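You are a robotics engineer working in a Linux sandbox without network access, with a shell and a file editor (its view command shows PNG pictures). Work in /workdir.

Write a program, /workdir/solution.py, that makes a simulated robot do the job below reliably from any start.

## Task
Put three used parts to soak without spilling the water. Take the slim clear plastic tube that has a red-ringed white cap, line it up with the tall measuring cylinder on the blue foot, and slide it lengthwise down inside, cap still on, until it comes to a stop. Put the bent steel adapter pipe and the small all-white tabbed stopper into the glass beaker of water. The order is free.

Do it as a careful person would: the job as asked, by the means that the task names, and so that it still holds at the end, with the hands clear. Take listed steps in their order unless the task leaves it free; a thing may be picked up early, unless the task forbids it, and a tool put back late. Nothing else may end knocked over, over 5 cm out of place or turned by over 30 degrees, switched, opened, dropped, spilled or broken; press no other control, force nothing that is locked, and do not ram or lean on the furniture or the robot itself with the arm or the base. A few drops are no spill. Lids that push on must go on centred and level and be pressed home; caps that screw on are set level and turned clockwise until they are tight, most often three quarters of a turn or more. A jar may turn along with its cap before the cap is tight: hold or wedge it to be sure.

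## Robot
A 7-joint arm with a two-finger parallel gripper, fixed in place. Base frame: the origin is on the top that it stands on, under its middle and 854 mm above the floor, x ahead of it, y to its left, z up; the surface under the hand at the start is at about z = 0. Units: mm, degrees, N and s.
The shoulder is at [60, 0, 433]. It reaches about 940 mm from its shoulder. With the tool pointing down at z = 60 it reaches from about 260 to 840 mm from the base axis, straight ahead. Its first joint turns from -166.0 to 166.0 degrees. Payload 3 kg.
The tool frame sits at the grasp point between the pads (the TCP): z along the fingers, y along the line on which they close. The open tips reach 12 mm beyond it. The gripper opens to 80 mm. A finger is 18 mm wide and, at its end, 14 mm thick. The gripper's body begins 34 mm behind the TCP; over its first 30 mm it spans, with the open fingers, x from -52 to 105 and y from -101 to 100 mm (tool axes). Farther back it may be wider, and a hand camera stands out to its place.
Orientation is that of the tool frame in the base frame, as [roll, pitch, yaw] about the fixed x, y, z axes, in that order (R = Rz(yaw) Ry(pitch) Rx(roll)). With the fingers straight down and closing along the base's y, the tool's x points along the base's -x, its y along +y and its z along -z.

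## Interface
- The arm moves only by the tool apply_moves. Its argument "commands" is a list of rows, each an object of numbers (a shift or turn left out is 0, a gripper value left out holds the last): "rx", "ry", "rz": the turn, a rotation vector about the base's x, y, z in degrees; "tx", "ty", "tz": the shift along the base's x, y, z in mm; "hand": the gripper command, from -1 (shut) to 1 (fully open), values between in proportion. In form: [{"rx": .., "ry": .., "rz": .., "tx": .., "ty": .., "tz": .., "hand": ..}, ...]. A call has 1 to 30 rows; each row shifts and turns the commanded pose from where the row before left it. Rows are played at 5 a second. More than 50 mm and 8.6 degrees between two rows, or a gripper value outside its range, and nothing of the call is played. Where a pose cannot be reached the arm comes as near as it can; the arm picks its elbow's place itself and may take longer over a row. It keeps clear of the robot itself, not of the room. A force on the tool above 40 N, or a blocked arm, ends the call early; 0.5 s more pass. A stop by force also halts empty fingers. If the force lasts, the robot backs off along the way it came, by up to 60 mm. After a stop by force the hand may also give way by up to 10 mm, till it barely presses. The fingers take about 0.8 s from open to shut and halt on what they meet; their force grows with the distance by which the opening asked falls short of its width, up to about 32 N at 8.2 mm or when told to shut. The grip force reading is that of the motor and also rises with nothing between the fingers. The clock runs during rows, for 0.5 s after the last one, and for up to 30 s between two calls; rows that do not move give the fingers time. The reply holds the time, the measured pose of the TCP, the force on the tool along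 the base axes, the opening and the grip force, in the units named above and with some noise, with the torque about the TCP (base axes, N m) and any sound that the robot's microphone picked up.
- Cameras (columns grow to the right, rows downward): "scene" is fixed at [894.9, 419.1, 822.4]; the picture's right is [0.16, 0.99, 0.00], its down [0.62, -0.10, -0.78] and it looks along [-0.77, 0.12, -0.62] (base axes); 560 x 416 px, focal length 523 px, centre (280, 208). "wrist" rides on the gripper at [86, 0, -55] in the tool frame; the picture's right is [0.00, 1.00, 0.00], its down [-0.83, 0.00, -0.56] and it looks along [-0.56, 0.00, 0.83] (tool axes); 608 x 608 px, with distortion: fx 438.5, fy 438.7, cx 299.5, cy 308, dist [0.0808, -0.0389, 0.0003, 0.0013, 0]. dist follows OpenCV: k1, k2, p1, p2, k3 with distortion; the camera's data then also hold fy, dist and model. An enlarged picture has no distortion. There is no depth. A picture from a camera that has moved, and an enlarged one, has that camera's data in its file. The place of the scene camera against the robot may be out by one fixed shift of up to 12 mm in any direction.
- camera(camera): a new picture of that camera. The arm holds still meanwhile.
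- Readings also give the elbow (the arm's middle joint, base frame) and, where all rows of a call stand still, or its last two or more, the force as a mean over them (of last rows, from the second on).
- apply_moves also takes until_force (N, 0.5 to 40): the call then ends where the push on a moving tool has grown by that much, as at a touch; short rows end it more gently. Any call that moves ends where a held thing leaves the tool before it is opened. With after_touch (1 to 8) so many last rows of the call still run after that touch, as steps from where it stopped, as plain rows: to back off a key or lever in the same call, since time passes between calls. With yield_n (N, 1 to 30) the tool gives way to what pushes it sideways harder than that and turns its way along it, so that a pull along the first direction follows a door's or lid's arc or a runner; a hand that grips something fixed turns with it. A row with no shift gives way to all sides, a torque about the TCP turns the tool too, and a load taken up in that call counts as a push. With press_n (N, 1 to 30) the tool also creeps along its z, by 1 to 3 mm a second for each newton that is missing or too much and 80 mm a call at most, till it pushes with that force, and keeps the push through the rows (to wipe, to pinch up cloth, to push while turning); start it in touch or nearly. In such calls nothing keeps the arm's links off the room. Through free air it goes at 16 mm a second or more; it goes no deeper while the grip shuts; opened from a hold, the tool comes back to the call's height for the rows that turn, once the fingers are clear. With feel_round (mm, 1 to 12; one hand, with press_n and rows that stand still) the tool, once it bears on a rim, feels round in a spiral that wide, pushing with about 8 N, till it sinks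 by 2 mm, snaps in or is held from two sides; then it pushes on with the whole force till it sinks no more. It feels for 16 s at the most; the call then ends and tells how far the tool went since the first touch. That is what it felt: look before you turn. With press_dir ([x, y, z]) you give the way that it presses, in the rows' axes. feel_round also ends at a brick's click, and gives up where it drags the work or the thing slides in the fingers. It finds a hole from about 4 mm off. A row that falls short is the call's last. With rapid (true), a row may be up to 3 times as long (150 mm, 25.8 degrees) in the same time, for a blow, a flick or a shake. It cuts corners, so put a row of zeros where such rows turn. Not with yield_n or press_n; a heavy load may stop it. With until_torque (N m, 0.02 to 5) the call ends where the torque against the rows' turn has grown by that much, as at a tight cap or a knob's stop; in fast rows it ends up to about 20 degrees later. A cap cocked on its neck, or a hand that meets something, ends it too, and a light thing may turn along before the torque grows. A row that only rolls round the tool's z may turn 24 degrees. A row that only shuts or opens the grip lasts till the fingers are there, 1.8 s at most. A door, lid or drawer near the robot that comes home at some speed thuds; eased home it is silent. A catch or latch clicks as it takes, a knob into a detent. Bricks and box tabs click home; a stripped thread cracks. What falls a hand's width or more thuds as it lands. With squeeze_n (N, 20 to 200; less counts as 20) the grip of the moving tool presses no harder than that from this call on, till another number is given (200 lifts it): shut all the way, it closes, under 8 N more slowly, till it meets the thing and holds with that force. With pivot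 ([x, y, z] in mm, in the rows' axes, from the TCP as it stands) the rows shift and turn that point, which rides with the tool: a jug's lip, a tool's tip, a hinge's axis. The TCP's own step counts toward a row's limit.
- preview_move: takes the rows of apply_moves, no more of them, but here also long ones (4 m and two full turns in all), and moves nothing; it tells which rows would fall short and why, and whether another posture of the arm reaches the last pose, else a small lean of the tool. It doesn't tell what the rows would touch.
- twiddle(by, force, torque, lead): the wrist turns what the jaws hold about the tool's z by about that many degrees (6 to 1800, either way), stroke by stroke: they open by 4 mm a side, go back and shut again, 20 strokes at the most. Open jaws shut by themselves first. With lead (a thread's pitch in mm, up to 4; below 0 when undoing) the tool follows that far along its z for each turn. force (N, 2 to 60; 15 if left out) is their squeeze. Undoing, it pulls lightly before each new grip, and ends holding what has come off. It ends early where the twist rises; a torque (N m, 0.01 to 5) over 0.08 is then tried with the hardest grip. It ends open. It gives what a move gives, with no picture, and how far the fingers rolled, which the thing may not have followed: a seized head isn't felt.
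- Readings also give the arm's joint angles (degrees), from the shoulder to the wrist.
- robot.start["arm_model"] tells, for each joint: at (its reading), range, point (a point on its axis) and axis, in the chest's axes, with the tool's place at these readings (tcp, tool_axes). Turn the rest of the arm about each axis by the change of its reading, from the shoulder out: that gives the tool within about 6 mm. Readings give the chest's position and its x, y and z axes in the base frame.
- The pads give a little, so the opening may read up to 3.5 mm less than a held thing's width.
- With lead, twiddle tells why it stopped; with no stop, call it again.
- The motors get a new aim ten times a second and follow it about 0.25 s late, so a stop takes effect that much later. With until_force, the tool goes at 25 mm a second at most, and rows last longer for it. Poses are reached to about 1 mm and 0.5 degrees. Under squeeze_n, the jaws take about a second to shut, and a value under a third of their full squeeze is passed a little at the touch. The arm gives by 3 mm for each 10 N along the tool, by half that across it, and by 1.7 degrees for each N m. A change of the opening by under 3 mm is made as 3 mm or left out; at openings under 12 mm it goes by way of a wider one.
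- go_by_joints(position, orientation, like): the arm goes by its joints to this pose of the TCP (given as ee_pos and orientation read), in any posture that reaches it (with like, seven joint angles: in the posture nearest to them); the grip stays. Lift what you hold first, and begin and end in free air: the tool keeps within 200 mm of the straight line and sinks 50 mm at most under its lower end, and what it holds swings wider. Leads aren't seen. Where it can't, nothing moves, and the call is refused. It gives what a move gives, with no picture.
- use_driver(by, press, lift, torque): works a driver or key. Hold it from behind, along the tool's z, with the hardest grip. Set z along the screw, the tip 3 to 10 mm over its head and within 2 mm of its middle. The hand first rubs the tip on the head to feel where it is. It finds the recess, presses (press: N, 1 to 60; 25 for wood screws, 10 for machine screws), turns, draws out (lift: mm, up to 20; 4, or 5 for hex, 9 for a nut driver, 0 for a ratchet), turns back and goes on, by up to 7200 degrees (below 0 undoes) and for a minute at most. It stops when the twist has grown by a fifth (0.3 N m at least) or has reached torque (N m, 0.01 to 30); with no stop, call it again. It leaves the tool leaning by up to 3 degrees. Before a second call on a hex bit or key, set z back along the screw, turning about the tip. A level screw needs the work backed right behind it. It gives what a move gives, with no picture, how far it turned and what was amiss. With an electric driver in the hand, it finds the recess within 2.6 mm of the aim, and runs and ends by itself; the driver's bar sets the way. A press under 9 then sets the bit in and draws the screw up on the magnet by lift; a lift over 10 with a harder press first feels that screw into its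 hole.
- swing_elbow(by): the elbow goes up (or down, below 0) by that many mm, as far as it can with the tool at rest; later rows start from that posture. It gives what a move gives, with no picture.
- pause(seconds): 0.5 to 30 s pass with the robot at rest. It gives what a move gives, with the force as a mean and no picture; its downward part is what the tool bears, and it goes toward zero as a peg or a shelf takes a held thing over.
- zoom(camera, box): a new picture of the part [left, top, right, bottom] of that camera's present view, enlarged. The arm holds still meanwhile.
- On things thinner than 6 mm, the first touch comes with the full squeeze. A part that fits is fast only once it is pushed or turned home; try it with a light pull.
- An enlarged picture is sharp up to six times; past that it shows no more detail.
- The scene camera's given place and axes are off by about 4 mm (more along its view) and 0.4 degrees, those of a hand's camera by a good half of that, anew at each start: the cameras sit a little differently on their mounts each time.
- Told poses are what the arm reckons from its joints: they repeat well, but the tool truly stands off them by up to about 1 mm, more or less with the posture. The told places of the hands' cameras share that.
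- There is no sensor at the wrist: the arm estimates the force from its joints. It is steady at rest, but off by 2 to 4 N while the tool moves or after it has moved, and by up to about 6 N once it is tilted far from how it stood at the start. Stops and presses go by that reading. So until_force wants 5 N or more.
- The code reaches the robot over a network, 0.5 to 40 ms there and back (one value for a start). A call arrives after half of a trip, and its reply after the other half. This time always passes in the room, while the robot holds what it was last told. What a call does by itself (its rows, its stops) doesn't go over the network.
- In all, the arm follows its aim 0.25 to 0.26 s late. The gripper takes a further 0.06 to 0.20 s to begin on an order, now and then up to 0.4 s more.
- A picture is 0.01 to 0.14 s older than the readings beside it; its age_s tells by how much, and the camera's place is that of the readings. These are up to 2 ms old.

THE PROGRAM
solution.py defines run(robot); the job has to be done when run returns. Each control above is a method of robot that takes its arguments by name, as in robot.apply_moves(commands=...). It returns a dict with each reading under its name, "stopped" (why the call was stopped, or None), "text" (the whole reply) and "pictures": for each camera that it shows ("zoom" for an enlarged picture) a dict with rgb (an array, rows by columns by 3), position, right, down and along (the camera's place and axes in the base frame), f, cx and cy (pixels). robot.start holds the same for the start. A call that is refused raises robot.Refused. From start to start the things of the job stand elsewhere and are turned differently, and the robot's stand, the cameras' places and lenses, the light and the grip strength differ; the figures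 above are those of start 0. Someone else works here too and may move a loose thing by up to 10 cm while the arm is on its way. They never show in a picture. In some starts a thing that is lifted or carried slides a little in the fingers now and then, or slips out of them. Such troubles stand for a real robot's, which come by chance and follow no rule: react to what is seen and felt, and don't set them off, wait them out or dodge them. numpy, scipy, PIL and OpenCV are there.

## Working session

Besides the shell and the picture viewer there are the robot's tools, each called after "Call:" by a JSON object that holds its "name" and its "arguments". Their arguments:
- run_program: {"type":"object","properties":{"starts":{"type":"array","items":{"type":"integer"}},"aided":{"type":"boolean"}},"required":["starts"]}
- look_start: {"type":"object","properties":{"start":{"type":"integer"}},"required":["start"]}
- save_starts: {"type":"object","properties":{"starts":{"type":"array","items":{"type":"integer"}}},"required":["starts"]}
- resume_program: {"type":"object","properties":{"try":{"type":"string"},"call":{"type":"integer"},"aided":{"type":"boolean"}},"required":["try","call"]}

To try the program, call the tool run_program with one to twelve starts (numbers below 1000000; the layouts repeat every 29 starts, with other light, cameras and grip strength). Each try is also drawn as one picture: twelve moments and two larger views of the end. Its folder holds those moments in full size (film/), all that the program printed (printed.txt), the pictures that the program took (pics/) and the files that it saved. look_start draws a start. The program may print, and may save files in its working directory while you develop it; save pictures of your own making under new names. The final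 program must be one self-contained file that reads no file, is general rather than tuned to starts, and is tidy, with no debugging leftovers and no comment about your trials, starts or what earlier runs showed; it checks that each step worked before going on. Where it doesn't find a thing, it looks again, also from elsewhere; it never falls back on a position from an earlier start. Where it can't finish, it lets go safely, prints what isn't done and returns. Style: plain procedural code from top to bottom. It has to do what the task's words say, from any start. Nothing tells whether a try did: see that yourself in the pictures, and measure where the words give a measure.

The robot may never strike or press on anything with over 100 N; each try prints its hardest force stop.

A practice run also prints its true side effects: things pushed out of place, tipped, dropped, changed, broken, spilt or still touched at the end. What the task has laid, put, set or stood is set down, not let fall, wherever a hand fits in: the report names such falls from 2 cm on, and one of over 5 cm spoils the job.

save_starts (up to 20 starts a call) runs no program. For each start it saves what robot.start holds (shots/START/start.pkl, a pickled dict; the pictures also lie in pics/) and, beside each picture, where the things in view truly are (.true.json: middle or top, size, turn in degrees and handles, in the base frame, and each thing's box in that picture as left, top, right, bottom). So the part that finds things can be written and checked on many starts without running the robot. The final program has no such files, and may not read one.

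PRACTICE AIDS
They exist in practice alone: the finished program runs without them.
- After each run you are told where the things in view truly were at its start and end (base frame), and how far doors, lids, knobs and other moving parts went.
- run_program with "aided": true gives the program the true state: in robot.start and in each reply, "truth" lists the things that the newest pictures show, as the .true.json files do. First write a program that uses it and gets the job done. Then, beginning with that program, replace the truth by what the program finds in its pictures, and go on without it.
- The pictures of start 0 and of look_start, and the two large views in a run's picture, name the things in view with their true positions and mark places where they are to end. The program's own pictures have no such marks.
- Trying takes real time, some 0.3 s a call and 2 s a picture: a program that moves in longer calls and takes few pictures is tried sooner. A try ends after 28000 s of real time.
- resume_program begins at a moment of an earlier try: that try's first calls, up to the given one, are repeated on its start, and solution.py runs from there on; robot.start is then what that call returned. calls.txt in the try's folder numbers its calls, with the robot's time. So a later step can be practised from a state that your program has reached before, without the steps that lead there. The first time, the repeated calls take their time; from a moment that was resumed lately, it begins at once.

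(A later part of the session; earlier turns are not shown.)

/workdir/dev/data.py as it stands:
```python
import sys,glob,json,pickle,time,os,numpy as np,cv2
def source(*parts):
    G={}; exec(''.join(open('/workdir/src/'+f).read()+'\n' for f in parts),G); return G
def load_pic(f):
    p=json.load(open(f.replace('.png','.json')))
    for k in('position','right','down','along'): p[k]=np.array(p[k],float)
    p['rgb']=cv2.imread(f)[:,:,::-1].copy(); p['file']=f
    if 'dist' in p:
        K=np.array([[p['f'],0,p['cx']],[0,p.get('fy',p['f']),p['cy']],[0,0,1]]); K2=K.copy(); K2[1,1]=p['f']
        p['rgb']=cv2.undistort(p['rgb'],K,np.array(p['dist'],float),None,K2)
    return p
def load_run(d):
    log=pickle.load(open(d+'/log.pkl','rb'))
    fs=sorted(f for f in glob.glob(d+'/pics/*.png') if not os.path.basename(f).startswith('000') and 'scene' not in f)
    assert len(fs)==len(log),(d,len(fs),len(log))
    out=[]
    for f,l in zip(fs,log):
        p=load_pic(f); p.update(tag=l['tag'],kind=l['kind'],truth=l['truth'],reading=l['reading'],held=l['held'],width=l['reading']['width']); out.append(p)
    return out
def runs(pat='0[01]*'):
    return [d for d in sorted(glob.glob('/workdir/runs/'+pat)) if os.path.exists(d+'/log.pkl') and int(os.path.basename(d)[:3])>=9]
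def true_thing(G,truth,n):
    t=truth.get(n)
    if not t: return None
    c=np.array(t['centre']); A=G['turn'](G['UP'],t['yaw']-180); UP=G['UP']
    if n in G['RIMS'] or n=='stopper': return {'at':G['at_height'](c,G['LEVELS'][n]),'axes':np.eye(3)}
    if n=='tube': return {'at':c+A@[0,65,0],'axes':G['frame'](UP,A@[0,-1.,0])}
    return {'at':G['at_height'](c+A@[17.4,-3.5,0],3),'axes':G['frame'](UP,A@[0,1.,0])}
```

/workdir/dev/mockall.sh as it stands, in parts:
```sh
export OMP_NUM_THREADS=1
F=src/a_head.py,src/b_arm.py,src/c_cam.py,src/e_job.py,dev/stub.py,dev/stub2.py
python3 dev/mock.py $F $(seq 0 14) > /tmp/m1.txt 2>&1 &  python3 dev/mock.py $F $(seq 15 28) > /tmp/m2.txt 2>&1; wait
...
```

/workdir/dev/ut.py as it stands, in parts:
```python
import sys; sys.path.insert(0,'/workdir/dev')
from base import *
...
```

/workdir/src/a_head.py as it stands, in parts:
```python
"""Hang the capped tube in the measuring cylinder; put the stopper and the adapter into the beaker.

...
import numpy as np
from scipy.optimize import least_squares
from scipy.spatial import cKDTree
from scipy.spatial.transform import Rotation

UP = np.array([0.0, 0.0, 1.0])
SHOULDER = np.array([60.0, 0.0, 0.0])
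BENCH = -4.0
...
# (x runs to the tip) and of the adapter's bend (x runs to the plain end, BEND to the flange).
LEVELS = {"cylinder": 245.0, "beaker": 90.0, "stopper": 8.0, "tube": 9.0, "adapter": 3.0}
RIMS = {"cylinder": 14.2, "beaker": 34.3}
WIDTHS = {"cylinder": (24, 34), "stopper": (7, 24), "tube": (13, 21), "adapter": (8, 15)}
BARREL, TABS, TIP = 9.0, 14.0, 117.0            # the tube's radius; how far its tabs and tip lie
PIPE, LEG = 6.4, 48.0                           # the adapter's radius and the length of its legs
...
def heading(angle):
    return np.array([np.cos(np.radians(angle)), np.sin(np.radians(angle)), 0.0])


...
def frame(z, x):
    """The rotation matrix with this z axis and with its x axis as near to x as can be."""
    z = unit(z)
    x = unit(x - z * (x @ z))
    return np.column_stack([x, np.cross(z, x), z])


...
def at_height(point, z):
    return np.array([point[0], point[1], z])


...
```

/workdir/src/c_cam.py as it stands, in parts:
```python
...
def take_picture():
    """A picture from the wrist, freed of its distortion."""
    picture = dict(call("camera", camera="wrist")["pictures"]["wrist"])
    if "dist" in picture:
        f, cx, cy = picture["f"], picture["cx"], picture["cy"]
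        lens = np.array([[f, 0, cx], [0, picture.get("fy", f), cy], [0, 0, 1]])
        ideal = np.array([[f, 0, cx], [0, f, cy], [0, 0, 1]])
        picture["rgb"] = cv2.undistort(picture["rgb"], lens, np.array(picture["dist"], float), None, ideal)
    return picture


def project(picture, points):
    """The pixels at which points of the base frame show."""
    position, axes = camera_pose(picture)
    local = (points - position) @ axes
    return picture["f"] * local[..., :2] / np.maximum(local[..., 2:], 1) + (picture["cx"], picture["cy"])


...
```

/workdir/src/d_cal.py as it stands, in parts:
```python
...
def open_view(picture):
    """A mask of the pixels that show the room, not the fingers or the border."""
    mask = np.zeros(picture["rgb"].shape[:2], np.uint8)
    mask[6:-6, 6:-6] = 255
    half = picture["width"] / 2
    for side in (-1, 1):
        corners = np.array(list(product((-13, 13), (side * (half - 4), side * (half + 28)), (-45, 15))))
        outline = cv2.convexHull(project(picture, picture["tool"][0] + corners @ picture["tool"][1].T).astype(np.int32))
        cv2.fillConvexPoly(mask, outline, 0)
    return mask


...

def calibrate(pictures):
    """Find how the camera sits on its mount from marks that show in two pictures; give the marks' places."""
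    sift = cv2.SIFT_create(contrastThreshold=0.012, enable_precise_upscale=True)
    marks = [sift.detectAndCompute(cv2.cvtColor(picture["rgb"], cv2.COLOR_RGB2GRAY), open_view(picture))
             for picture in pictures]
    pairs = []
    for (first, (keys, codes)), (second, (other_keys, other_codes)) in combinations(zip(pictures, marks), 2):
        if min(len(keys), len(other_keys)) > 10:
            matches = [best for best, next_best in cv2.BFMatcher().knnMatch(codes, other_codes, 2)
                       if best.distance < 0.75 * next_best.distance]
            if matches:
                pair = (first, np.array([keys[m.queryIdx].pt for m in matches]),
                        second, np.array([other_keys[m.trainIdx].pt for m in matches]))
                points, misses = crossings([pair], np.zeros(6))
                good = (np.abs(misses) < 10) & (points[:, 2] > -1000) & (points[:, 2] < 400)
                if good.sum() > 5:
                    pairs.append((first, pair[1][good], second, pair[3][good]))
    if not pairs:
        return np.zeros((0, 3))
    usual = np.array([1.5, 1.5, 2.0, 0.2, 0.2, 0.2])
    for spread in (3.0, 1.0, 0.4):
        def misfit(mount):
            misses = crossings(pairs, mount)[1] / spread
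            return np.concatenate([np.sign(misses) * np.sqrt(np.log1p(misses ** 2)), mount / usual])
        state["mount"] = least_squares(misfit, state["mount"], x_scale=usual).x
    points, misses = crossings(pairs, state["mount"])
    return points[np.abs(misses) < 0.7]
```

```bash
cd /workdir; cat > src/d_match.py <<'E'
# ---------------------------------------------------------------- finding things in pictures

def grid(reach, cell):
    steps = np.arange(-int(reach / cell), int(reach / cell) + 1) * cell
    return np.meshgrid(steps, steps)


def flatten(picture, origin, axes, reach, cell):
    """The picture laid out on the plane through origin with these x and y axes, and where it has any."""
    u, v = grid(reach, cell)
    pixels = project(picture, origin + u[..., None] * axes[:, 0] + v[..., None] * axes[:, 1]).astype(np.float32)
    blur = 0.4 * cell * picture["f"] / np.linalg.norm(origin - picture["position"])
    rgb = cv2.GaussianBlur(picture["rgb"].astype(np.float32), (0, 0), max(blur, 0.3))
    seen = cv2.remap(open_view(picture), pixels, None, cv2.INTER_NEAREST) > 0
    return cv2.remap(rgb, pixels, None, cv2.INTER_LINEAR, borderMode=cv2.BORDER_REPLICATE), seen


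def ramp(values, low, high):
    return np.clip((values - low) / (high - low), 0, 1)


def cues(rgb, cell):
    """Layers from 0 to 1 that hardly depend on the light. "slant" is an edge's direction, as a doubled angle."""
    log = np.log(cv2.GaussianBlur(rgb, (0, 0), 0.7) + 10)
    slope = (cv2.Sobel(log, -1, 1, 0) + 1j * cv2.Sobel(log, -1, 0, 1)) / 8
    slant = (slope ** 2).mean(2) / ((np.abs(slope) ** 2).mean(2) + 0.018 ** 2)
    pale = log.min(2)
    coarse = cv2.resize(40 * pale, None, fx=cell / 3, fy=cell / 3, interpolation=cv2.INTER_AREA)
    ground = cv2.resize(cv2.medianBlur(coarse.astype(np.float32).round().astype(np.uint8), 19), pale.shape[::-1]) / 40
    thin = np.ones((2 * int(2 / cell) + 3,) * 2, np.uint8)
    red, green, blue = log.transpose(2, 0, 1)
    return {"slant": slant, "edge": np.abs(slant), "white": ramp(pale - ground, 0.05, 0.2),
            "line": ramp(cv2.morphologyEx(green, cv2.MORPH_BLACKHAT, thin), 0.05, 0.6),
            "red": ramp(red - green, 0.45, 0.8), "blue": ramp(blue - red, 0.25, 0.55)}


def pattern(name, u, v, cell):
    """What a thing looks like from above, as (cue, weight, region, direction across its edges)."""
    radius, outward = np.hypot(u, v), np.arctan2(v, u)
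    if name in RIMS:
        off = np.abs(radius - RIMS[name])
        return [("line", 0.7, off < max(0.8, 0.6 * cell), 0), ("slant", 0.3, off < 1 + cell, outward),
                ("line", -0.5, np.abs(radius - RIMS[name] - 5.5) < 1.5, 0)]
    if name == "foot":
        return [("blue", 1.0, np.abs(radius - 22) < 6, 0), ("blue", -1.5, np.abs(radius - 44) < 6, 0)]
    if name == "stopper":
        return [("white", 1.0, radius < 9.5, 0), ("white", -1.0, np.abs(radius - 16) < 3.5, 0),
                ("slant", 0.2, np.abs(radius - 10) < cell, outward),
                ("edge", -0.5, np.abs(radius - 28) < 6, 0), ("red", -10.0, radius < 24, 0)]
    side = np.abs(v)
    if name == "tube":
        return [("red", 0.4, (np.abs(u) < 5) & (side < 8), 0),
                ("red", -0.6, (np.abs(u) > 7) & (np.abs(u) < 18) & (side < 9), 0),
                ("white", 0.15, (np.abs(np.abs(u - 1) - 9) < 2.5) & (side < 7), 0),
                ("slant", 0.6, (u > 18) & (u < 100) & (np.abs(side - BARREL) < 0.4 + 0.6 * cell), np.pi / 2),
                ("slant", -0.3, (u > 18) & (u < 100) & (np.abs(side - 26) < 4), np.pi / 2)]
    # The adapter: two straight legs joined by an arc; along and aside are measured on its middle line.
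    arc = 40.0
    corner = arc * np.tan(np.pi / 8)
    swept = np.clip(np.arctan2(corner - u, arc - v), 0, np.pi / 4)
    du, dv = u - corner, v - arc
    aside = np.abs(-du * np.sin(swept) - dv * np.cos(swept) - arc)
    along = corner + np.abs(du * np.cos(swept) - dv * np.sin(swept))
    across = np.pi / 2 - swept
    flanged = swept > np.pi / 8
    brim = (np.abs(along - LEG + 2) < 2.5) & (aside > PIPE + 1) & (aside < 11)
    return [("slant", 0.9, (along < LEG - 4) & (aside < PIPE + 0.5), across),
            ("slant", 0.15, (np.abs(along - LEG) < cell) & (aside < PIPE), across + np.pi / 2),
            ("edge", 0.15, brim & flanged, 0), ("edge", -0.15, brim & ~flanged, 0),
            ("edge", -0.3, (np.abs(along - LEG - 14) < 6) & (aside < 8), 0),
            ("edge", -0.5, (along < LEG) & (np.abs(aside - 22) < 5), 0)]


def fuse(pictures, origin, axes, reach, cell):
    """The cues on a plane, as a mean over the pictures that show each place."""
    total, count = {}, 0
    for picture in pictures:
        rgb, seen = flatten(picture, origin, axes, reach, cell)
        count = count + seen
        for cue, layer in cues(rgb, cell).items():
            total[cue] = total.get(cue, 0) + layer * seen
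    return {cue: layer / np.maximum(count, 1) for cue, layer in total.items()}


def match(name, layers, cell, turns):
    """For each cell: how well the thing fits with its reference point there, and at which of the turns."""
    u, v = grid(SPANS[name], cell)
    size = [fft.next_fast_len(n + len(u) // 2) for n in layers["edge"].shape]
    spectra = {cue: fft.fft2(layers[cue].astype(np.complex64), size) for cue, *_ in pattern(name, u, v, cell)}
    scores = []
    for angle, mirror in turns:
        c, s, _ = heading(angle)
        kernels = {}
        for cue, weight, region, across in pattern(name, c * u + s * v, mirror * (c * v - s * u), cell):
            phase = np.exp(-2j * (np.radians(angle) + mirror * across)) if cue == "slant" else 1
            kernels[cue] = kernels.get(cue, 0) + weight * phase * region / max(region.sum(), 1)
        total = sum(spectra[cue] * fft.fft2(kernel[::-1, ::-1].astype(np.complex64), size) for cue, kernel in kernels.items())
        rows, columns = layers["edge"].shape
        scores.append(fft.ifft2(total).real[len(u) // 2:, len(u) // 2:][:rows, :columns])
    return np.max(scores, 0), np.argmax(scores, 0)


def candidates(name, pictures, centre, reach, cell, turns=None, count=1):
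    """The places within reach of a centre where a thing fits best, as things with a "score"."""
    turns = turns or TURNS.get(name, [(0, 1)])
    origin, wide = at_height(centre, LEVELS[name]), reach + SPANS[name]
    scores, which = match(name, fuse(pictures, origin, np.eye(3), wide, cell), cell, turns)
    u, v = grid(wide, cell)
    scores[np.hypot(u, v) > reach] = -1
    found = []
    for _ in range(count):
        best = np.unravel_index(scores.argmax(), scores.shape)
        angle, mirror = turns[which[best]]
        found.append({"at": origin + (u[best], v[best], 0), "axes": frame(mirror * UP, heading(angle)),
                      "score": float(scores[best])})
        scores[np.hypot(u - u[best], v - v[best]) < 45] = -1
    return found
E
python3 - <<'E'
s=open('/workdir/src/a_head.py').read()
s=s.replace("from scipy.optimize","from scipy import fft\nfrom scipy.optimize")
s=s.replace('"stopper": 8.0, "tube": 9.0, "adapter": 3.0}','"stopper": 8.0, "tube": 9.0, "adapter": 3.0, "foot": 0.0}')
s=s.replace("BARREL, TABS, TIP =",'''SPANS = {"cylinder": 22, "beaker": 42, "stopper": 35, "tube": 105, "adapter": 70, "foot": 50}      # of their patterns
TURNS = {"tube": list(product(range(0, 360, 4), [1])), "adapter": list(product(range(0, 360, 8), [1, -1]))}
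BARREL, TABS, TIP =''')
open('/workdir/src/a_head.py','w').write(s)
s=open('/workdir/src/d_cal.py').read()
s=s.replace('''    half = picture["width"] / 2
''','''    half = picture["width"] / 2
''')
open('/workdir/src/d_cal.py','w').write(s)
s=open('/workdir/dev/data.py').read()
s=s.replace("out.append(p)","p['tool']=(np.array(l['reading']['ee_pos']),Rotation.from_euler('xyz',l['reading']['orientation'],degrees=True).as_matrix()); out.append(p)").replace("def source","from scipy.spatial.transform import Rotation\nnp.set_printoptions(precision=2,suppress=True,linewidth=200)\ndef source")
s+='''def err(G,name,th,tr):
    a=lambda t:np.degrees(np.arctan2(t['axes'][1,0],t['axes'][0,0]))
    d=(th['at']-tr['at'])[:2]
    return f"{th['score']:.2f}[{d[0]:.1f},{d[1]:.1f}"+(f",{(a(th)-a(tr)+180)%360-180:.0f}d{'' if th['axes'][2,2]*tr['axes'][2,2]>0 else 'M'}" if name in('tube','adapter') else '')+']'
def pmap(f,items):
    import multiprocessing as mp
    cv2.setNumThreads(1)
    with mp.Pool(2) as p:
        for r in p.imap(f,items):
            if r: print(r,flush=True)
'''
s=s.replace("G['frame'](UP,A@[0,1.,0])}","G['frame'](UP,A@[0,1.,0])}")
open('/workdir/dev/data.py','w').write(s)
E
cat > dev/e_coarse.py <<'E'
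import sys; sys.path.insert(0,'/workdir/dev')
from data import *
G=source('a_head.py','b_arm.py','c_cam.py','d_cal.py','d_match.py')
def f(d):
    ps=[p for p in load_run(d) if p['tag']=='survey']; G['state']['mount']=np.zeros(6); G['calibrate'](ps); out=d[-9:]; t=time.time()
    for n in sys.argv[2].split(','):
        c=G['candidates'](n,ps,G['SHOULDER']+450*G['heading'](52),560,2.0,count=3)
        tr=true_thing(G,ps[-1]['truth'],'cylinder' if n=='foot' else n)
        ok=[np.linalg.norm((x['at']-tr['at'])[:2])<12 for x in c]
        fa=c[ok.index(False)]
        out+=f" | {n[:3]} "+(err(G,n,c[ok.index(True)],tr) if any(ok) else 'MISS')+f" {'' if ok[0] else '!!'}f{fa['score']:.2f}"+(str(fa['at'][:2].round()) if fa['score']>.7*c[0]['score'] else '')
    return out+f' {time.time()-t:.0f}s'
pmap(f,runs(sys.argv[1]))
E
OMP_NUM_THREADS=1 python3 dev/e_coarse.py '0*' foot,beaker,stopper,tube,adapter
```

```text
09_start0 | foo 0.63[-1.0,-2.4] f0.07 | bea 0.47[-2.0,-0.4] f0.15 | sto 0.81[-1.0,-0.4] f0.74[-55. 101.] | tub 0.65[1.0,-2.4,1d] f0.59[461. 157.] | ada 0.54[-9.7,-0.2,1d] f0.54[607. 801.] 4s
09_start1 | foo 0.74[-2.0,-1.4] f0.09 | bea 0.37[-1.0,2.6] f0.16 | sto 0.95[0.0,1.6] f0.77[-57.  97.] | tub MISS !!f0.60[485. -11.] | ada MISS !!f0.51[599. 803.] 4s
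9_start17 | foo 0.59[0.0,-2.4] f0.07 | bea 0.41[2.0,-0.4] f0.19 | sto 0.78[2.0,-0.4] f0.73[ 149. -115.] | tub MISS !!f0.61[ 539. -167.] | ada 0.43[-10.4,5.1,126dM] !!f0.48[147. -77.] 4s
09_start3 | foo 0.80[0.0,-3.4] f0.07 | bea 0.39[1.0,1.6] f0.14 | sto 0.86[2.0,-1.4] f0.77[-51.  97.] | tub 0.56[1.0,-2.4,1d] !!f0.59[459. 157.] | ada 0.53[-11.7,-2.2,1d] f0.51[607. 797.] 4s
0_start35 | foo 0.59[1.0,-1.4] f0.04 | bea 0.44[0.0,-0.4] f0.13 | sto 0.84[2.0,-2.4] f0.69[ 151. -109.] | tub MISS !!f0.59[535. 233.] | ada 0.52[-7.7,-0.2,1d] f0.50[631. 801.] 4s
0_start41 | foo 0.66[1.0,-0.4] f0.07 | bea 0.50[1.0,-1.4] f0.14 | sto 0.91[1.0,-1.4] f0.73[-87.  53.] | tub 0.59[-1.0,-0.4,1d] !!f0.61[551. -15.] | ada 0.51[-9.7,-1.2,1d] f0.50[641. 795.] 4s
0_start44 | foo 0.70[0.0,-0.4] f0.05 | bea 0.49[-1.0,-0.4] f0.15 | sto 0.90[1.0,0.6] f0.75[ 151. -105.] | tub 0.63[2.0,3.6,-3d] f0.60[483.  -5.] | ada 0.43[-10.7,2.8,1d] !!f0.51[631. 801.] 4s
0_start55 | foo 0.77[0.0,0.6] f0.09 | bea 0.45[1.0,1.6] f0.15 | sto 0.87[2.0,1.6] f0.73[ 157. -105.] | tub 0.57[2.0,1.6,1d] !!f0.59[483.  -3.] | ada MISS !!f0.49[633. 807.] 4s
_start100 | foo 0.56[-1.0,2.6] f0.07 | bea 0.44[0.0,-1.4] f0.19 | sto 0.91[2.0,1.6] f0.75[ 151. -107.] | tub 0.61[3.0,1.6,-2d] !!f0.64[ 543. -163.] | ada 0.52[-6.4,9.1,-2d] f0.48[635. 793.] 4s
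_start101 | foo 0.60[0.0,-4.4] f0.09 | bea 0.36[-1.0,-3.4] f0.20 | sto 0.87[1.0,-2.4] f0.76[ 157. -111.] | tub 0.63[1.0,-2.4,-2d] f0.55[ 77. 189.] | ada 0.48[-6.4,5.1,-2d] !!f0.49[637. 791.] 4s
_start103 | foo 0.64[1.0,-1.4] f0.05 | bea 0.36[0.0,-1.4] f0.14 | sto 1.07[0.0,0.6] f0.72 | tub MISS !!f0.61[551. -15.] | ada 0.54[-11.7,-1.2,1d] f0.51[635. 793.] 5s
_start105 | foo 0.61[-1.0,-0.4] f0.09 | bea 0.47[1.0,-1.4] f0.22 | sto 0.73[0.0,-1.4] f0.73[ 155. -113.] | tub 0.62[3.0,-4.4,-2d] f0.55[ 323. -201.] | ada 0.48[-6.4,5.1,-2d] f0.45[633. 789.] 4s
_start106 | foo 0.77[-1.0,-3.4] f0.18 | bea 0.42[-1.0,-0.4] f0.13 | sto 0.92[0.0,-1.4] f0.69[ 153. -103.] | tub MISS !!f0.61[-85. 201.] | ada 0.54[-11.7,0.8,1d] f0.51[639. 795.] 4s
_start107 | foo 0.64[0.0,2.6] f0.03 | bea 0.41[1.0,1.6] f0.13 | sto 0.98[-1.0,1.6] f0.70[-85.  55.] | tub MISS !!f0.59[511.  -3.] | ada 0.56[-11.7,-0.2,1d] f0.51[635. 799.] 4s
_start108 | foo 0.72[-1.0,-2.4] f0.05 | bea 0.47[1.0,-0.4] f0.14 | sto 0.96[0.0,1.6] f0.75[ 153. -107.] | tub 0.61[0.0,-0.4,1d] f0.60[499. 199.] | ada MISS !!f0.49[625. 793.] 4s
_start109 | foo 0.83[-1.0,-2.4] f0.15 | bea 0.43[1.0,-0.4] f0.13 | sto 1.00[0.0,0.6] f0.71[-81.  51.] | tub MISS !!f0.59[533. 233.] | ada 0.53[-9.7,1.8,1d] f0.51[631. 797.] 4s
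_start110 | foo 0.74[0.0,-1.4] f0.06 | bea 0.44[2.0,0.6] f0.14 | sto 0.81[1.0,1.6] f0.74[151. -99.] | tub 0.57[0.0,-0.4,1d] !!f0.60[483.  -9.] | ada MISS !!f0.50[639. 797.] 4s
_start112 | foo 0.77[1.0,-5.4] f0.04 | bea 0.43[0.0,-2.4] f0.13 | sto 0.89[0.0,-2.4] f0.70[ 151. -105.] | tub 0.59[3.0,-0.4,-3d] !!f0.60[535. 231.] | ada 0.52[-7.7,-2.2,1d] f0.51[637. 795.] 4s
```

```bash
cd /workdir; cat > /tmp/v.py <<'E'
import sys; sys.path.insert(0,'/workdir/dev')
from data import *
G=source('a_head.py','b_arm.py','c_cam.py','d_cal.py','d_match.py')
def show(L):
    h=(np.angle(L['slant'])/np.pi*90)%180; im=cv2.cvtColor(np.dstack([h,255+0*h,255*np.abs(L['slant'])]).astype(np.uint8),cv2.COLOR_HSV2BGR)
    return im,(np.dstack([L['white'],np.maximum(L['white'],0*L['line']),np.maximum(L['red'],L['white'])])*255).astype(np.uint8)
if __name__=='__main__':
  d='/workdir/runs/011_start103'; al=load_run(d); ps=[p for p in al if p['tag']=='survey']; G['calibrate'](ps)
  L=G['fuse'](ps,np.array([330,380,6.]),np.eye(3),450,2.)
  rows=[np.hstack([cv2.resize(i,(600,600)) for i in show(L)]+[cv2.resize(G['flatten'](ps[1],np.array([330,380,6.]),np.eye(3),450,2.)[0][...,::-1].astype(np.uint8),(600,600))])]
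  r=[]
  for n in('adapter','tube'):
    p=[p for p in al if p['tag']=='locate '+n and p['kind']=='zoom'][0]; tr=true_thing(G,p['truth'],n)
    o=tr['at']+(45*tr['axes'][:,0] if n=='tube' else 0)
    rgb,seen=G['flatten'](p,o,tr['axes'],75,1/3); im=rgb[...,::-1].astype(np.uint8).copy(); ov=im.copy()
    for k in range(15,451,30): cv2.line(ov,(k,0),(k,451),(0,255,0) if k!=225 else (0,0,255)); cv2.line(ov,(0,k),(451,k),(0,255,0) if k!=225 else (0,0,255))
    r+=[cv2.addWeighted(im,.75,ov,.25,0)[:450,:450], cv2.resize(show(G['fuse']([p],o,tr['axes'],75,.6))[0],(450,450))]
  rows.append(np.hstack(r)); cv2.imwrite('/tmp/m.png',np.vstack(rows))
E
cp /tmp/v.py dev/v.py; python3 dev/v.py
```

```text
(no output)
```

View /tmp/m.png

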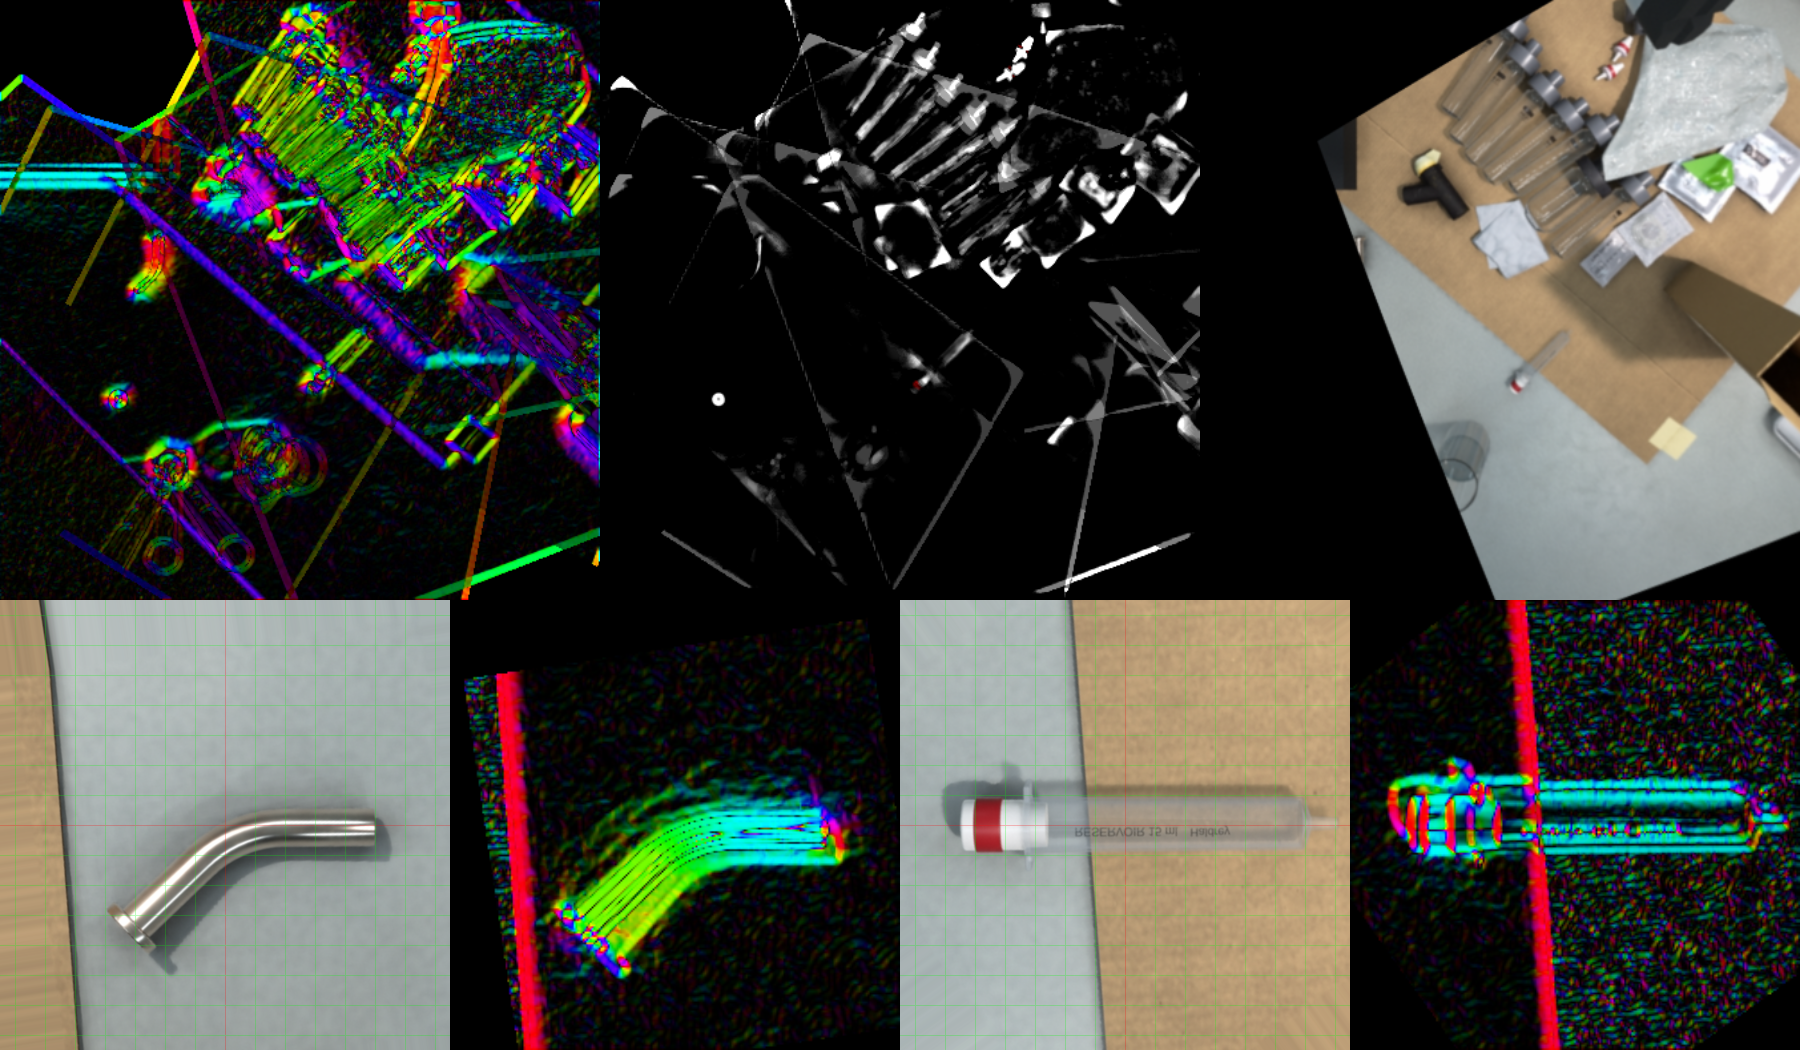

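```bash
cd /workdir; python3 - <<'E'
s=open('src/d_match.py').read()
a=s.index('def cues'); b=s.index('def fuse')
s=s[:a]+'''def cues(rgb, cell):
    """Layers from 0 to 1 that hardly depend on the light. "faint" and "bold" are complex: an edge
    of that strength with its direction, as a doubled angle."""
    log = np.log(cv2.GaussianBlur(rgb, (0, 0), 0.7) + 10)
    slope = (cv2.Sobel(log, -1, 1, 0) + 1j * cv2.Sobel(log, -1, 0, 1)) / 8
    slant, steep = (slope ** 2).mean(2), (np.abs(slope) ** 2).mean(2)
    pale = log.min(2)
    coarse = cv2.resize((40 * pale).round().astype(np.uint8), None, fx=cell / 3, fy=cell / 3, interpolation=cv2.INTER_AREA)
    ground = cv2.resize(cv2.medianBlur(coarse, 19), pale.shape[::-1]) / 40
    thin = np.ones((2 * int(2 / cell) + 3,) * 2, np.uint8)
    red, green, blue = log.transpose(2, 0, 1)
    return {"faint": slant / (steep + 0.018 ** 2), "bold": slant / (steep + 0.07 ** 2),
            "busy": steep / (steep + 0.07 ** 2), "white": ramp(pale - ground, 0.05, 0.2),
            "line": ramp(cv2.morphologyEx(green, cv2.MORPH_BLACKHAT, thin), 0.05, 0.6),
            "red": ramp(red - 2 * green + blue, 0.2, 0.7), "blue": ramp(blue - red, 0.25, 0.55)}


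def pattern(name, u, v, cell):
    """What a thing looks like from above. Each test is (cue, region, direction across its edges,
    the mean that fails it, the mean that is usual)."""
    radius, outward, side = np.hypot(u, v), np.arctan2(v, u), np.abs(v)
    if name in RIMS:
        off = radius - RIMS[name]
        return [("line", np.abs(off) < max(0.8, 0.6 * cell), 0, 0.05, 0.7), ("faint", np.abs(off) < 1 + cell, outward, 0, 0.8),
                ("line", np.abs(off - 5.5) < 1.5, 0, 1, 0)]
    if name == "foot":
        return [("blue", np.abs(radius - 22) < 6, 0, 0, 0.8), ("blue", np.abs(radius - 44) < 6, 0, 0.6, 0)]
    if name == "stopper":
        return [("white", radius < 10, 0, 0.1, 0.85), ("white", np.abs(radius - 17) < 3.5, 0, 0.45, 0),
                ("faint", np.abs(radius - 10) < 1 + cell, outward, -0.6, 0.7),
                ("busy", np.abs(radius - 27) < 7, 0, 0.5, 0), ("red", radius < 24, 0, 0.03, 0)]
    if name == "tube":
        barrel = (u > 18) & (u < 100)
        return [("red", (np.abs(u) < 5) & (side < 8.5), 0, 0.1, 0.9),
                ("red", (np.abs(np.abs(u) - 15) < 7) & (side < 9), 0, 0.3, 0),
                ("white", (np.abs(u - 11) < 5) & (side < 7), 0, -0.5, 0.8),
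                ("faint", barrel & (np.abs(side - BARREL) < 0.4 + 0.6 * cell), np.pi / 2, -0.05, 0.6),
                ("busy", (u < 60) & (u > -25) & (np.abs(side - 26) < 6), 0, 0.7, 0)]
    arc = 40.0                      # the adapter: two straight legs joined by an arc of this radius
    corner = arc * np.tan(np.pi / 8)
    swept = np.clip(np.arctan2(corner - u, arc - v), 0, np.pi / 4)
    du, dv = u - corner, v - arc
    aside = np.abs(du * np.sin(swept) + dv * np.cos(swept) + arc)
    along = corner + np.abs(du * np.cos(swept) - dv * np.sin(swept))
    across, flanged = np.pi / 2 - swept, swept > np.pi / 8
    pipe = (along < LEG - 3) & (aside < PIPE + 0.5)
    brim = (np.abs(along - LEG + 2) < 2.5) & (aside > PIPE + 1.5) & (aside < 11)
    return [("bold", pipe & flanged, across, 0.05, 0.65), ("bold", pipe & ~flanged, across, 0.05, 0.65),
            ("busy", brim & flanged, 0, -1, 0.7), ("busy", brim & ~flanged, 0, 2.5, 0),
            ("busy", (np.abs(along - LEG - 8) < 5) & (aside < 7), 0, 1, 0),
            ("busy", (along < LEG - 6) & (np.abs(aside - 16) < 6), 0, 0.7, 0)]


'''+s[b:]
a=s.index('def match'); b=s.index('def candidates')
s=s[:a]+'''def match(name, layers, cell, turns):
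    """For each cell: how well the thing fits with its reference point there, and at which of the turns."""
    u, v = grid(SPANS[name], cell)
    rows, columns = layers["busy"].shape
    edge = len(u) // 2
    size = [fft.next_fast_len(n + edge) for n in (rows, columns)]
    spectra = {cue: fft.fft2(layers[cue].astype(np.complex64), size) for cue, *_ in pattern(name, u, v, cell)}
    scores = np.ones((len(turns), rows, columns), np.float32)
    for score, (angle, mirror) in zip(scores, turns):
        c, s, _ = heading(angle)
        for cue, region, across, bad, usual in pattern(name, c * u + s * v, mirror * (c * v - s * u), cell):
            kernel = region / max(region.sum(), 1)
            if np.iscomplexobj(layers[cue]):
                kernel = kernel * np.exp(-2j * (np.radians(angle) + mirror * across))
            mean = fft.ifft2(spectra[cue] * fft.fft2(kernel[::-1, ::-1].astype(np.complex64), size))
            score *= np.maximum((mean.real[edge:edge + rows, edge:edge + columns] - bad) / (usual - bad), 0)
    return scores.max(0), scores.argmax(0)


'''+s[b:]
s=s.replace("    scores[np.hypot(u, v) > reach] = -1\n","    scores[(np.hypot(u, v) > reach) | ((origin[0] + u < 165) & (origin[1] + v < 230))] = -1      # or under the robot\n")
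open('src/d_match.py','w').write(s)
s=open('src/c_cam.py').read()
s=s.replace('''        picture["rgb"] = cv2.undistort(picture["rgb"], lens, np.array(picture["dist"], float), None, ideal)
''','''        maps = cv2.initUndistortRectifyMap(lens, np.array(picture["dist"], float), None, ideal, picture["rgb"].shape[1::-1], cv2.CV_32FC1)
        picture["rgb"] = cv2.remap(picture["rgb"], *maps, cv2.INTER_CUBIC, borderMode=cv2.BORDER_REPLICATE)
''')
open('src/c_cam.py','w').write(s)
s=open('dev/data.py').read()
s=s.replace("p['rgb']=cv2.undistort(p['rgb'],K,np.array(p['dist'],float),None,K2)","p['rgb']=cv2.remap(p['rgb'],*cv2.initUndistortRectifyMap(K,np.array(p['dist'],float),None,K2,p['rgb'].shape[1::-1],cv2.CV_32FC1),cv2.INTER_CUBIC,borderMode=cv2.BORDER_REPLICATE)")
open('dev/data.py','w').write(s)
s=open('src/d_cal.py').read()
s=s.replace("mask[6:-6, 6:-6] = 255","mask[14:-14, 14:-14] = 255")
open('src/d_cal.py','w').write(s)
E
OMP_NUM_THREADS=1 python3 dev/e_coarse.py '0*' foot,beaker,stopper,tube,adapter
```

```text
09_start0 | foo 0.85[1.0,-2.4] f0.20 | bea 0.47[-2.0,-0.4] f0.04 | sto 0.83[-1.0,-0.4] f0.36 | tub 0.54[1.0,-2.4,1d] f0.13 | ada 0.36[-7.7,-0.2,1d] f0.26[193. 267.] 7s
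09_start1 | foo 0.97[0.0,-1.4] f0.20 | bea 0.29[-1.0,2.6] f0.03 | sto 1.02[0.0,1.6] f0.42 | tub 0.43[0.0,1.6,1d] f0.11 | ada 0.31[-6.7,2.8,1d] f0.27[157. 233.] 8s
9_start17 | foo 0.74[0.0,-2.4] f0.19 | bea 0.39[2.0,-0.4] f0.08 | sto 0.83[2.0,-0.4] f0.36 | tub 0.39[3.0,-2.4,-2d] f0.00 | ada 0.35[-6.4,7.1,6d] f0.27[325. 101.] 7s
09_start3 | foo 0.99[0.0,-3.4] f0.19 | bea 0.32[1.0,1.6] f0.04 | sto 0.80[2.0,-1.4] f0.37 | tub 0.36[1.0,-2.4,1d] f0.10 | ada 0.31[-7.7,-0.2,1d] f0.26[193. 265.] 7s
0_start35 | foo 0.73[1.0,-1.4] f0.17 | bea 0.36[0.0,-0.4] f0.03 | sto 0.95[2.0,-2.4] f0.35 | tub 0.41[1.0,-2.4,1d] f0.10 | ada 0.32[-5.7,-0.2,1d] f0.26[195. 269.] 7s
0_start41 | foo 0.82[1.0,-0.4] f0.22 | bea 0.54[1.0,-1.4] f0.04 | sto 0.83[1.0,-1.4] f0.40 | tub 0.46[1.0,-0.4,1d] f0.12 | ada 0.37[-7.7,0.8,1d] f0.27[229. 231.] 7s
0_start44 | foo 0.88[0.0,-0.4] f0.18 | bea 0.51[-1.0,-0.4] f0.04 | sto 0.80[1.0,0.6] f0.32 | tub 0.54[0.0,1.6,1d] f0.14 | ada 0.33[-6.7,4.8,1d] f0.27[159. 235.] 7s
0_start55 | foo 0.96[0.0,0.6] f0.21 | bea 0.41[3.0,1.6] f0.04 | sto 0.90[2.0,1.6] f0.35 | tub 0.47[2.0,1.6,1d] f0.14 | ada 0.34[-2.7,2.8,1d] f0.28[159. 235.] 7s
_start100 | foo 0.70[-1.0,2.6] f0.18 | bea 0.41[0.0,-1.4] f0.09 | sto 0.96[2.0,1.6] f0.39 | tub 0.46[3.0,-0.4,-2d] f0.00 | ada 0.33[-4.4,11.1,6d] f0.27[327. 105.] 7s
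_start101 | foo 0.75[0.0,-4.4] f0.20 | bea 0.25[-1.0,-3.4] f0.09 | sto 0.88[1.0,-2.4] f0.35 | tub 0.56[1.0,-2.4,-2d] f0.00 | ada 0.30[-4.4,7.1,6d] f0.23[327.  53.] 7s
_start103 | foo 0.81[1.0,-1.4] f0.19 | bea 0.28[0.0,-1.4] f0.03 | sto 1.25[0.0,0.6] f0.38 | tub 0.35[-1.0,-0.4,1d] f0.11 | ada 0.40[-9.7,0.8,1d] f0.28 7s
_start105 | foo 0.76[-1.0,-0.4] f0.18 | bea 0.46[1.0,-1.4] f0.10 | sto 0.71[0.0,-1.4] f0.35 | tub 0.51[3.0,-4.4,-2d] f0.00 | ada 0.29[-4.4,3.1,6d] f0.23[327.  51.] 7s
_start106 | foo 0.96[-1.0,-3.4] f0.18 | bea 0.34[-1.0,-0.4] f0.03 | sto 1.00[0.0,-1.4] f0.38 | tub 0.37[1.0,-0.4,1d] f0.14 | ada 0.39[-7.7,-1.2,1d] f0.28[229. 233.] 7s
_start107 | foo 0.80[0.0,0.6] f0.17 | bea 0.37[1.0,1.6] f0.03 | sto 1.07[-1.0,1.6] f0.37 | tub 0.32[-1.0,1.6,1d] f0.11 | ada 0.38[-7.7,-0.2,1d] f0.28[193. 269.] 7s
_start108 | foo 0.90[-1.0,-2.4] f0.19 | bea 0.46[1.0,-0.4] f0.04 | sto 1.04[0.0,1.6] f0.34 | tub 0.51[0.0,-0.4,1d] f0.13 | ada 0.36[-2.7,0.8,1d] f0.27[159. 233.] 7s
_start109 | foo 1.04[-1.0,-2.4] f0.20 | bea 0.36[1.0,-0.4] f0.03 | sto 1.13[0.0,0.6] f0.36 | tub 0.43[-1.0,-0.4,1d] f0.10 | ada 0.36[-7.7,-0.2,1d] f0.25[193. 269.] 7s
_start110 | foo 0.93[0.0,-1.4] f0.20 | bea 0.38[2.0,0.6] f0.04 | sto 0.73[1.0,1.6] f0.39 | tub 0.41[0.0,-0.4,1d] f0.11 | ada 0.32[-6.7,2.8,1d] f0.27[157. 233.] 7s
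_start112 | foo 0.97[1.0,-5.4] f0.20 | bea 0.38[0.0,-2.4] f0.03 | sto 0.89[0.0,-2.4] f0.38 | tub 0.50[1.0,-2.4,1d] f0.11 | ada 0.33[-5.7,-0.2,1d] f0.25[195. 267.] 7s
```

```bash
cd /workdir; python3 - <<'E'
s=open('src/d_match.py').read()
s=s.replace('''            ("busy", (np.abs(along - LEG - 8) < 5) & (aside < 7), 0, 1, 0),
            ("busy", (along < LEG - 6) & (np.abs(aside - 16) < 6), 0, 0.7, 0)]''','''            ("busy", (np.abs(along - LEG - 5 - 3 * cell) < 5) & (aside < 7), 0, 1, 0),
            ("busy", (along < LEG - 6) & (np.abs(aside - 13 - 4 * cell) < 6), 0, 0.6, 0)]''')
s+='''

def refine(name, picture, rough):
    """The best fit in a close picture near a rough one."""
    if name not in TURNS:
        return candidates(name, [picture], rough["at"], 14, 0.3)[0]
    better = candidates(name, [picture], rough["at"], 16, 1.0)[0]
    angle = np.degrees(np.arctan2(better["axes"][1, 0], better["axes"][0, 0]))
    turns = [(angle + change, better["axes"][2, 2]) for change in np.arange(-5, 5.1, 1)]
    return candidates(name, [picture], better["at"], 5, 0.5, turns)[0]
'''
open('src/d_match.py','w').write(s)
E
cat > dev/e_fine.py <<'E'
import sys; sys.path.insert(0,'/workdir/dev')
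from data import *
G=source('a_head.py','b_arm.py','c_cam.py','d_cal.py','d_match.py')
def f(d):
    al=load_run(d); ps=[p for p in al if p['tag']=='survey']; G['state']['mount']=np.zeros(6)
    if not os.environ.get('NOCAL'): G['calibrate'](ps)
    out=d[-9:]; t=time.time()
    for n in sys.argv[2].split(','):
        out+=' | '+n[:3]
        for p in [p for p in al if p['tag']=='locate '+n and p['kind']=='zoom'][:2 if n=='beaker' else 1]:
            tr=true_thing(G,p['truth'],n); out+=' '+err(G,n,G['refine'](n,p,tr),tr)
    return out+f' {time.time()-t:.0f}s'
pmap(f,runs(sys.argv[1]))
E
export OMP_NUM_THREADS=1; python3 dev/e_coarse.py '011*' adapter;  python3 dev/e_fine.py '0*' cylinder,beaker,stopper,tube,adapter; NOCAL=1 python3 dev/e_fine.py '0*' cylinder,beaker,stopper
```

```text
_start100 | ada 0.40[-4.4,11.1,6d] f0.26 3s
_start101 | ada 0.39[-4.4,7.1,6d] f0.24 3s
_start103 | ada 0.50[-9.7,0.8,1d] f0.26 3s
_start105 | ada 0.36[-4.4,5.1,6d] f0.23 3s
_start106 | ada 0.49[-7.7,-1.2,1d] f0.26 3s
_start107 | ada 0.47[-7.7,-0.2,1d] f0.26 3s
_start108 | ada 0.50[-0.7,0.8,1d] f0.26 3s
_start109 | ada 0.44[-7.7,-0.2,1d] f0.23 4s
_start110 | ada 0.40[-4.7,2.8,1d] f0.25 3s
_start112 | ada 0.40[-5.7,-2.2,1d] f0.23 4s
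09_start0 | cyl 1.38[0.6,-1.5] | bea 1.54[-1.8,0.3] 1.43[-1.8,0.3] | sto 0.78[-0.6,-0.6] | tub 1.08[3.0,-0.5,-1d] | ada 0.48[-2.0,-0.5,-0d] 2s
09_start1 | cyl 1.33[-0.3,0.3] | bea 1.51[-0.9,3.0] 0.23[-0.6,3.6] | sto 0.84[-0.6,1.8] | tub 0.98[0.0,1.5,-1d] | ada 0.43[-3.0,1.5,-0d] 2s
9_start17 | cyl 1.23[-0.9,-1.5] | bea 1.53[2.4,0.3] 0.27[2.1,0.9] | sto 0.89[0.3,-1.5] | tub 1.07[0.0,-0.5,0d] | ada 0.47[-2.0,1.0,2d] 2s
09_start3 | cyl 1.18[0.9,-2.1] | bea 1.54[1.5,-0.6] 1.54[0.3,-0.9] | sto 0.83[0.6,-0.6] | tub 1.08[1.5,-0.5,-1d] | ada 0.40[-1.5,-1.0,-0d] 2s
0_start35 | cyl 1.42[0.3,-0.9] | bea 1.36[0.9,-0.3] 1.38[-0.3,1.8] | sto 0.87[0.6,-1.5] | tub 1.01[3.5,0.0,-1d] | ada 0.48[0.5,0.0,-0d] 2s
0_start41 | cyl 1.38[-0.3,-0.3] | bea 1.56[1.2,-1.2] 1.55[1.2,-0.6] | sto 0.72[0.9,0.3] | tub 1.06[1.0,1.5,-1d] | ada 0.46[-2.5,0.0,-0d] 2s
0_start44 | cyl 1.38[-0.6,-0.3] | bea 1.49[-2.1,-0.9] 1.49[-3.3,0.9] | sto 0.84[-0.3,0.6] | tub 1.03[2.0,1.5,-1d] | ada 0.44[-4.0,0.5,-0d] 2s
0_start55 | cyl 1.26[0.3,1.2] | bea 1.51[1.8,0.3] 1.50[2.1,0.0] | sto 0.78[0.0,2.1] | tub 1.00[1.0,3.5,-1d] | ada 0.43[-1.5,2.0,-0d] 2s
_start100 | cyl 1.40[-0.3,2.1] | bea 1.54[-0.6,-0.6] 1.55[0.9,-0.3] | sto 0.84[0.0,2.1] | tub 1.07[1.0,2.0,0d] | ada 0.46[0.5,2.5,0d] 2s
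_start101 | cyl 1.41[0.6,0.3] | bea 1.25[-3.3,-3.0] 1.27[-1.5,-1.2] | sto 0.77[0.0,-0.9] | tub 1.03[1.0,-3.0,0d] | ada 0.47[-1.5,0.5,0d] 2s
_start103 | cyl 1.31[-0.6,0.0] | bea 1.53[-0.9,-1.2] 1.52[-0.9,-1.5] | sto 0.82[-0.9,0.6] | tub 1.02[-0.5,1.0,-1d] | ada 0.46[-4.0,0.0,-0d] 2s
_start105 | cyl 1.38[-0.6,-0.3] | bea 1.51[0.6,-2.1] 0.72[1.2,-2.1] | sto 0.74[0.6,-1.2] | tub 1.02[1.0,-1.0,0d] | ada 0.43[0.0,0.5,0d] 2s
_start106 | cyl 1.37[-0.6,-1.2] | bea 1.49[-1.8,-1.2] 1.49[-2.1,-1.2] | sto 0.77[-0.6,0.0] | tub 1.03[0.0,1.0,-1d] | ada 0.47[-3.5,0.0,-0d] 2s
_start107 | cyl 1.15[-1.2,0.9] | bea 1.54[0.3,2.1] 1.54[0.3,2.1] | sto 0.84[-1.5,0.9] | tub 1.01[-0.5,2.5,-1d] | ada 0.48[-4.5,0.5,-0d] 2s
_start108 | cyl 1.34[-1.2,0.6] | bea 1.50[1.8,-1.5] 1.50[0.6,-1.2] | sto 0.80[-0.3,0.6] | tub 1.03[0.0,1.0,-1d] | ada 0.45[-4.0,0.0,-0d] 2s
_start109 | cyl 1.33[-1.8,-1.2] | bea 1.46[1.2,-1.5] 0.98[0.0,0.0] | sto 0.90[-1.8,-1.2] | tub 0.99[0.0,1.0,-1d] | ada 0.47[-4.5,0.0,-0d] 2s
_start110 | cyl 1.27[-0.9,-0.6] | bea 1.48[0.6,1.5] 1.46[0.3,0.3] | sto 0.71[-1.5,1.2] | tub 0.97[0.0,1.0,-1d] | ada 0.44[-3.0,1.0,-0d] 2s
_start112 | cyl | bea 1.46[-0.9,-3.0] 1.44[-0.6,-4.2] | sto 0.77[0.6,-2.7] | tub 1.02[2.0,-1.0,-1d] | ada 0.47[-1.5,-1.0,-0d] 2s
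09_start0 | cyl 1.35[-3.0,-4.2] | bea 1.57[-6.9,0.6] 1.47[-6.9,0.6] | sto 0.78[-5.1,1.5] 0s
09_start1 | cyl 1.37[-2.7,-0.6] | bea 1.51[-3.6,4.2] 0.23[-3.3,2.7] | sto 0.84[1.2,4.8] 0s
9_start17 | cyl 1.26[-1.2,-2.7] | bea 1.53[1.8,-1.2] 0.27[2.7,-0.6] | sto 0.88[1.2,-2.7] 0s
09_start3 | cyl 1.18[2.7,-2.4] | bea 1.54[0.0,0.9] 1.54[1.5,-3.0] | sto 0.83[-1.8,-1.5] 0s
0_start35 | cyl 1.42[2.1,1.5] | bea 1.42[-1.5,-1.2] 1.42[2.1,0.9] | sto 0.88[1.5,0.6] 0s
0_start41 | cyl 1.35[1.2,0.6] | bea 1.56[3.6,-0.6] 1.55[3.3,-2.1] | sto 0.71[2.7,-1.5] 0s
0_start44 | cyl 1.39[-0.6,0.9] | bea 1.47[-2.7,0.6] 1.49[-2.4,2.4] | sto 0.84[0.6,2.1] 0s
0_start55 | cyl 1.27[-1.5,1.8] | bea 1.50[0.3,2.1] 1.51[0.0,0.0] | sto 0.78[0.9,3.9] 0s
_start100 | cyl 1.38[2.4,3.3] | bea 1.56[0.6,2.1] 1.51[1.5,-3.0] | sto 0.84[3.0,1.8] 0s
_start101 | cyl 1.39[-0.9,-2.4] | bea 1.33[-5.1,-6.9] 1.22[-3.0,-4.8] | sto 0.78[-4.5,-1.8] 0s
_start103 | cyl 1.29[1.8,2.7] | bea 1.54[2.4,-1.5] 1.52[2.4,-1.8] | sto 0.82[2.4,-0.9] 0s
_start105 | cyl 1.37[-3.3,1.8] | bea 1.51[-3.3,-2.7] 0.72[-2.4,0.6] | sto 0.74[1.2,3.3] 0s
_start106 | cyl 1.38[1.8,1.5] | bea 1.48[1.5,0.9] 1.50[0.9,0.9] | sto 0.77[3.0,-2.1] 0s
_start107 | cyl 1.21[-0.3,3.9] | bea 1.52[3.3,3.6] 1.53[3.3,3.6] | sto 0.83[0.9,3.0] 0s
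_start108 | cyl 1.35[-2.1,0.3] | bea 1.49[1.8,-3.3] 1.49[-0.6,-2.7] | sto 0.80[-2.7,1.2] 0s
_start109 | cyl 1.33[-1.5,-0.9] | bea 1.47[1.2,-1.2] 1.00[0.0,0.0] | sto 0.90[-1.8,-1.5] 0s
_start110 | cyl 1.29[0.3,0.0] | bea 1.49[0.0,0.0] 1.46[2.7,1.2] | sto 0.71[0.6,0.9] 0s
_start112 | cyl | bea 1.43[1.5,-6.0] 1.42[3.3,-4.5] | sto 0.77[4.8,-3.6] 0s
```

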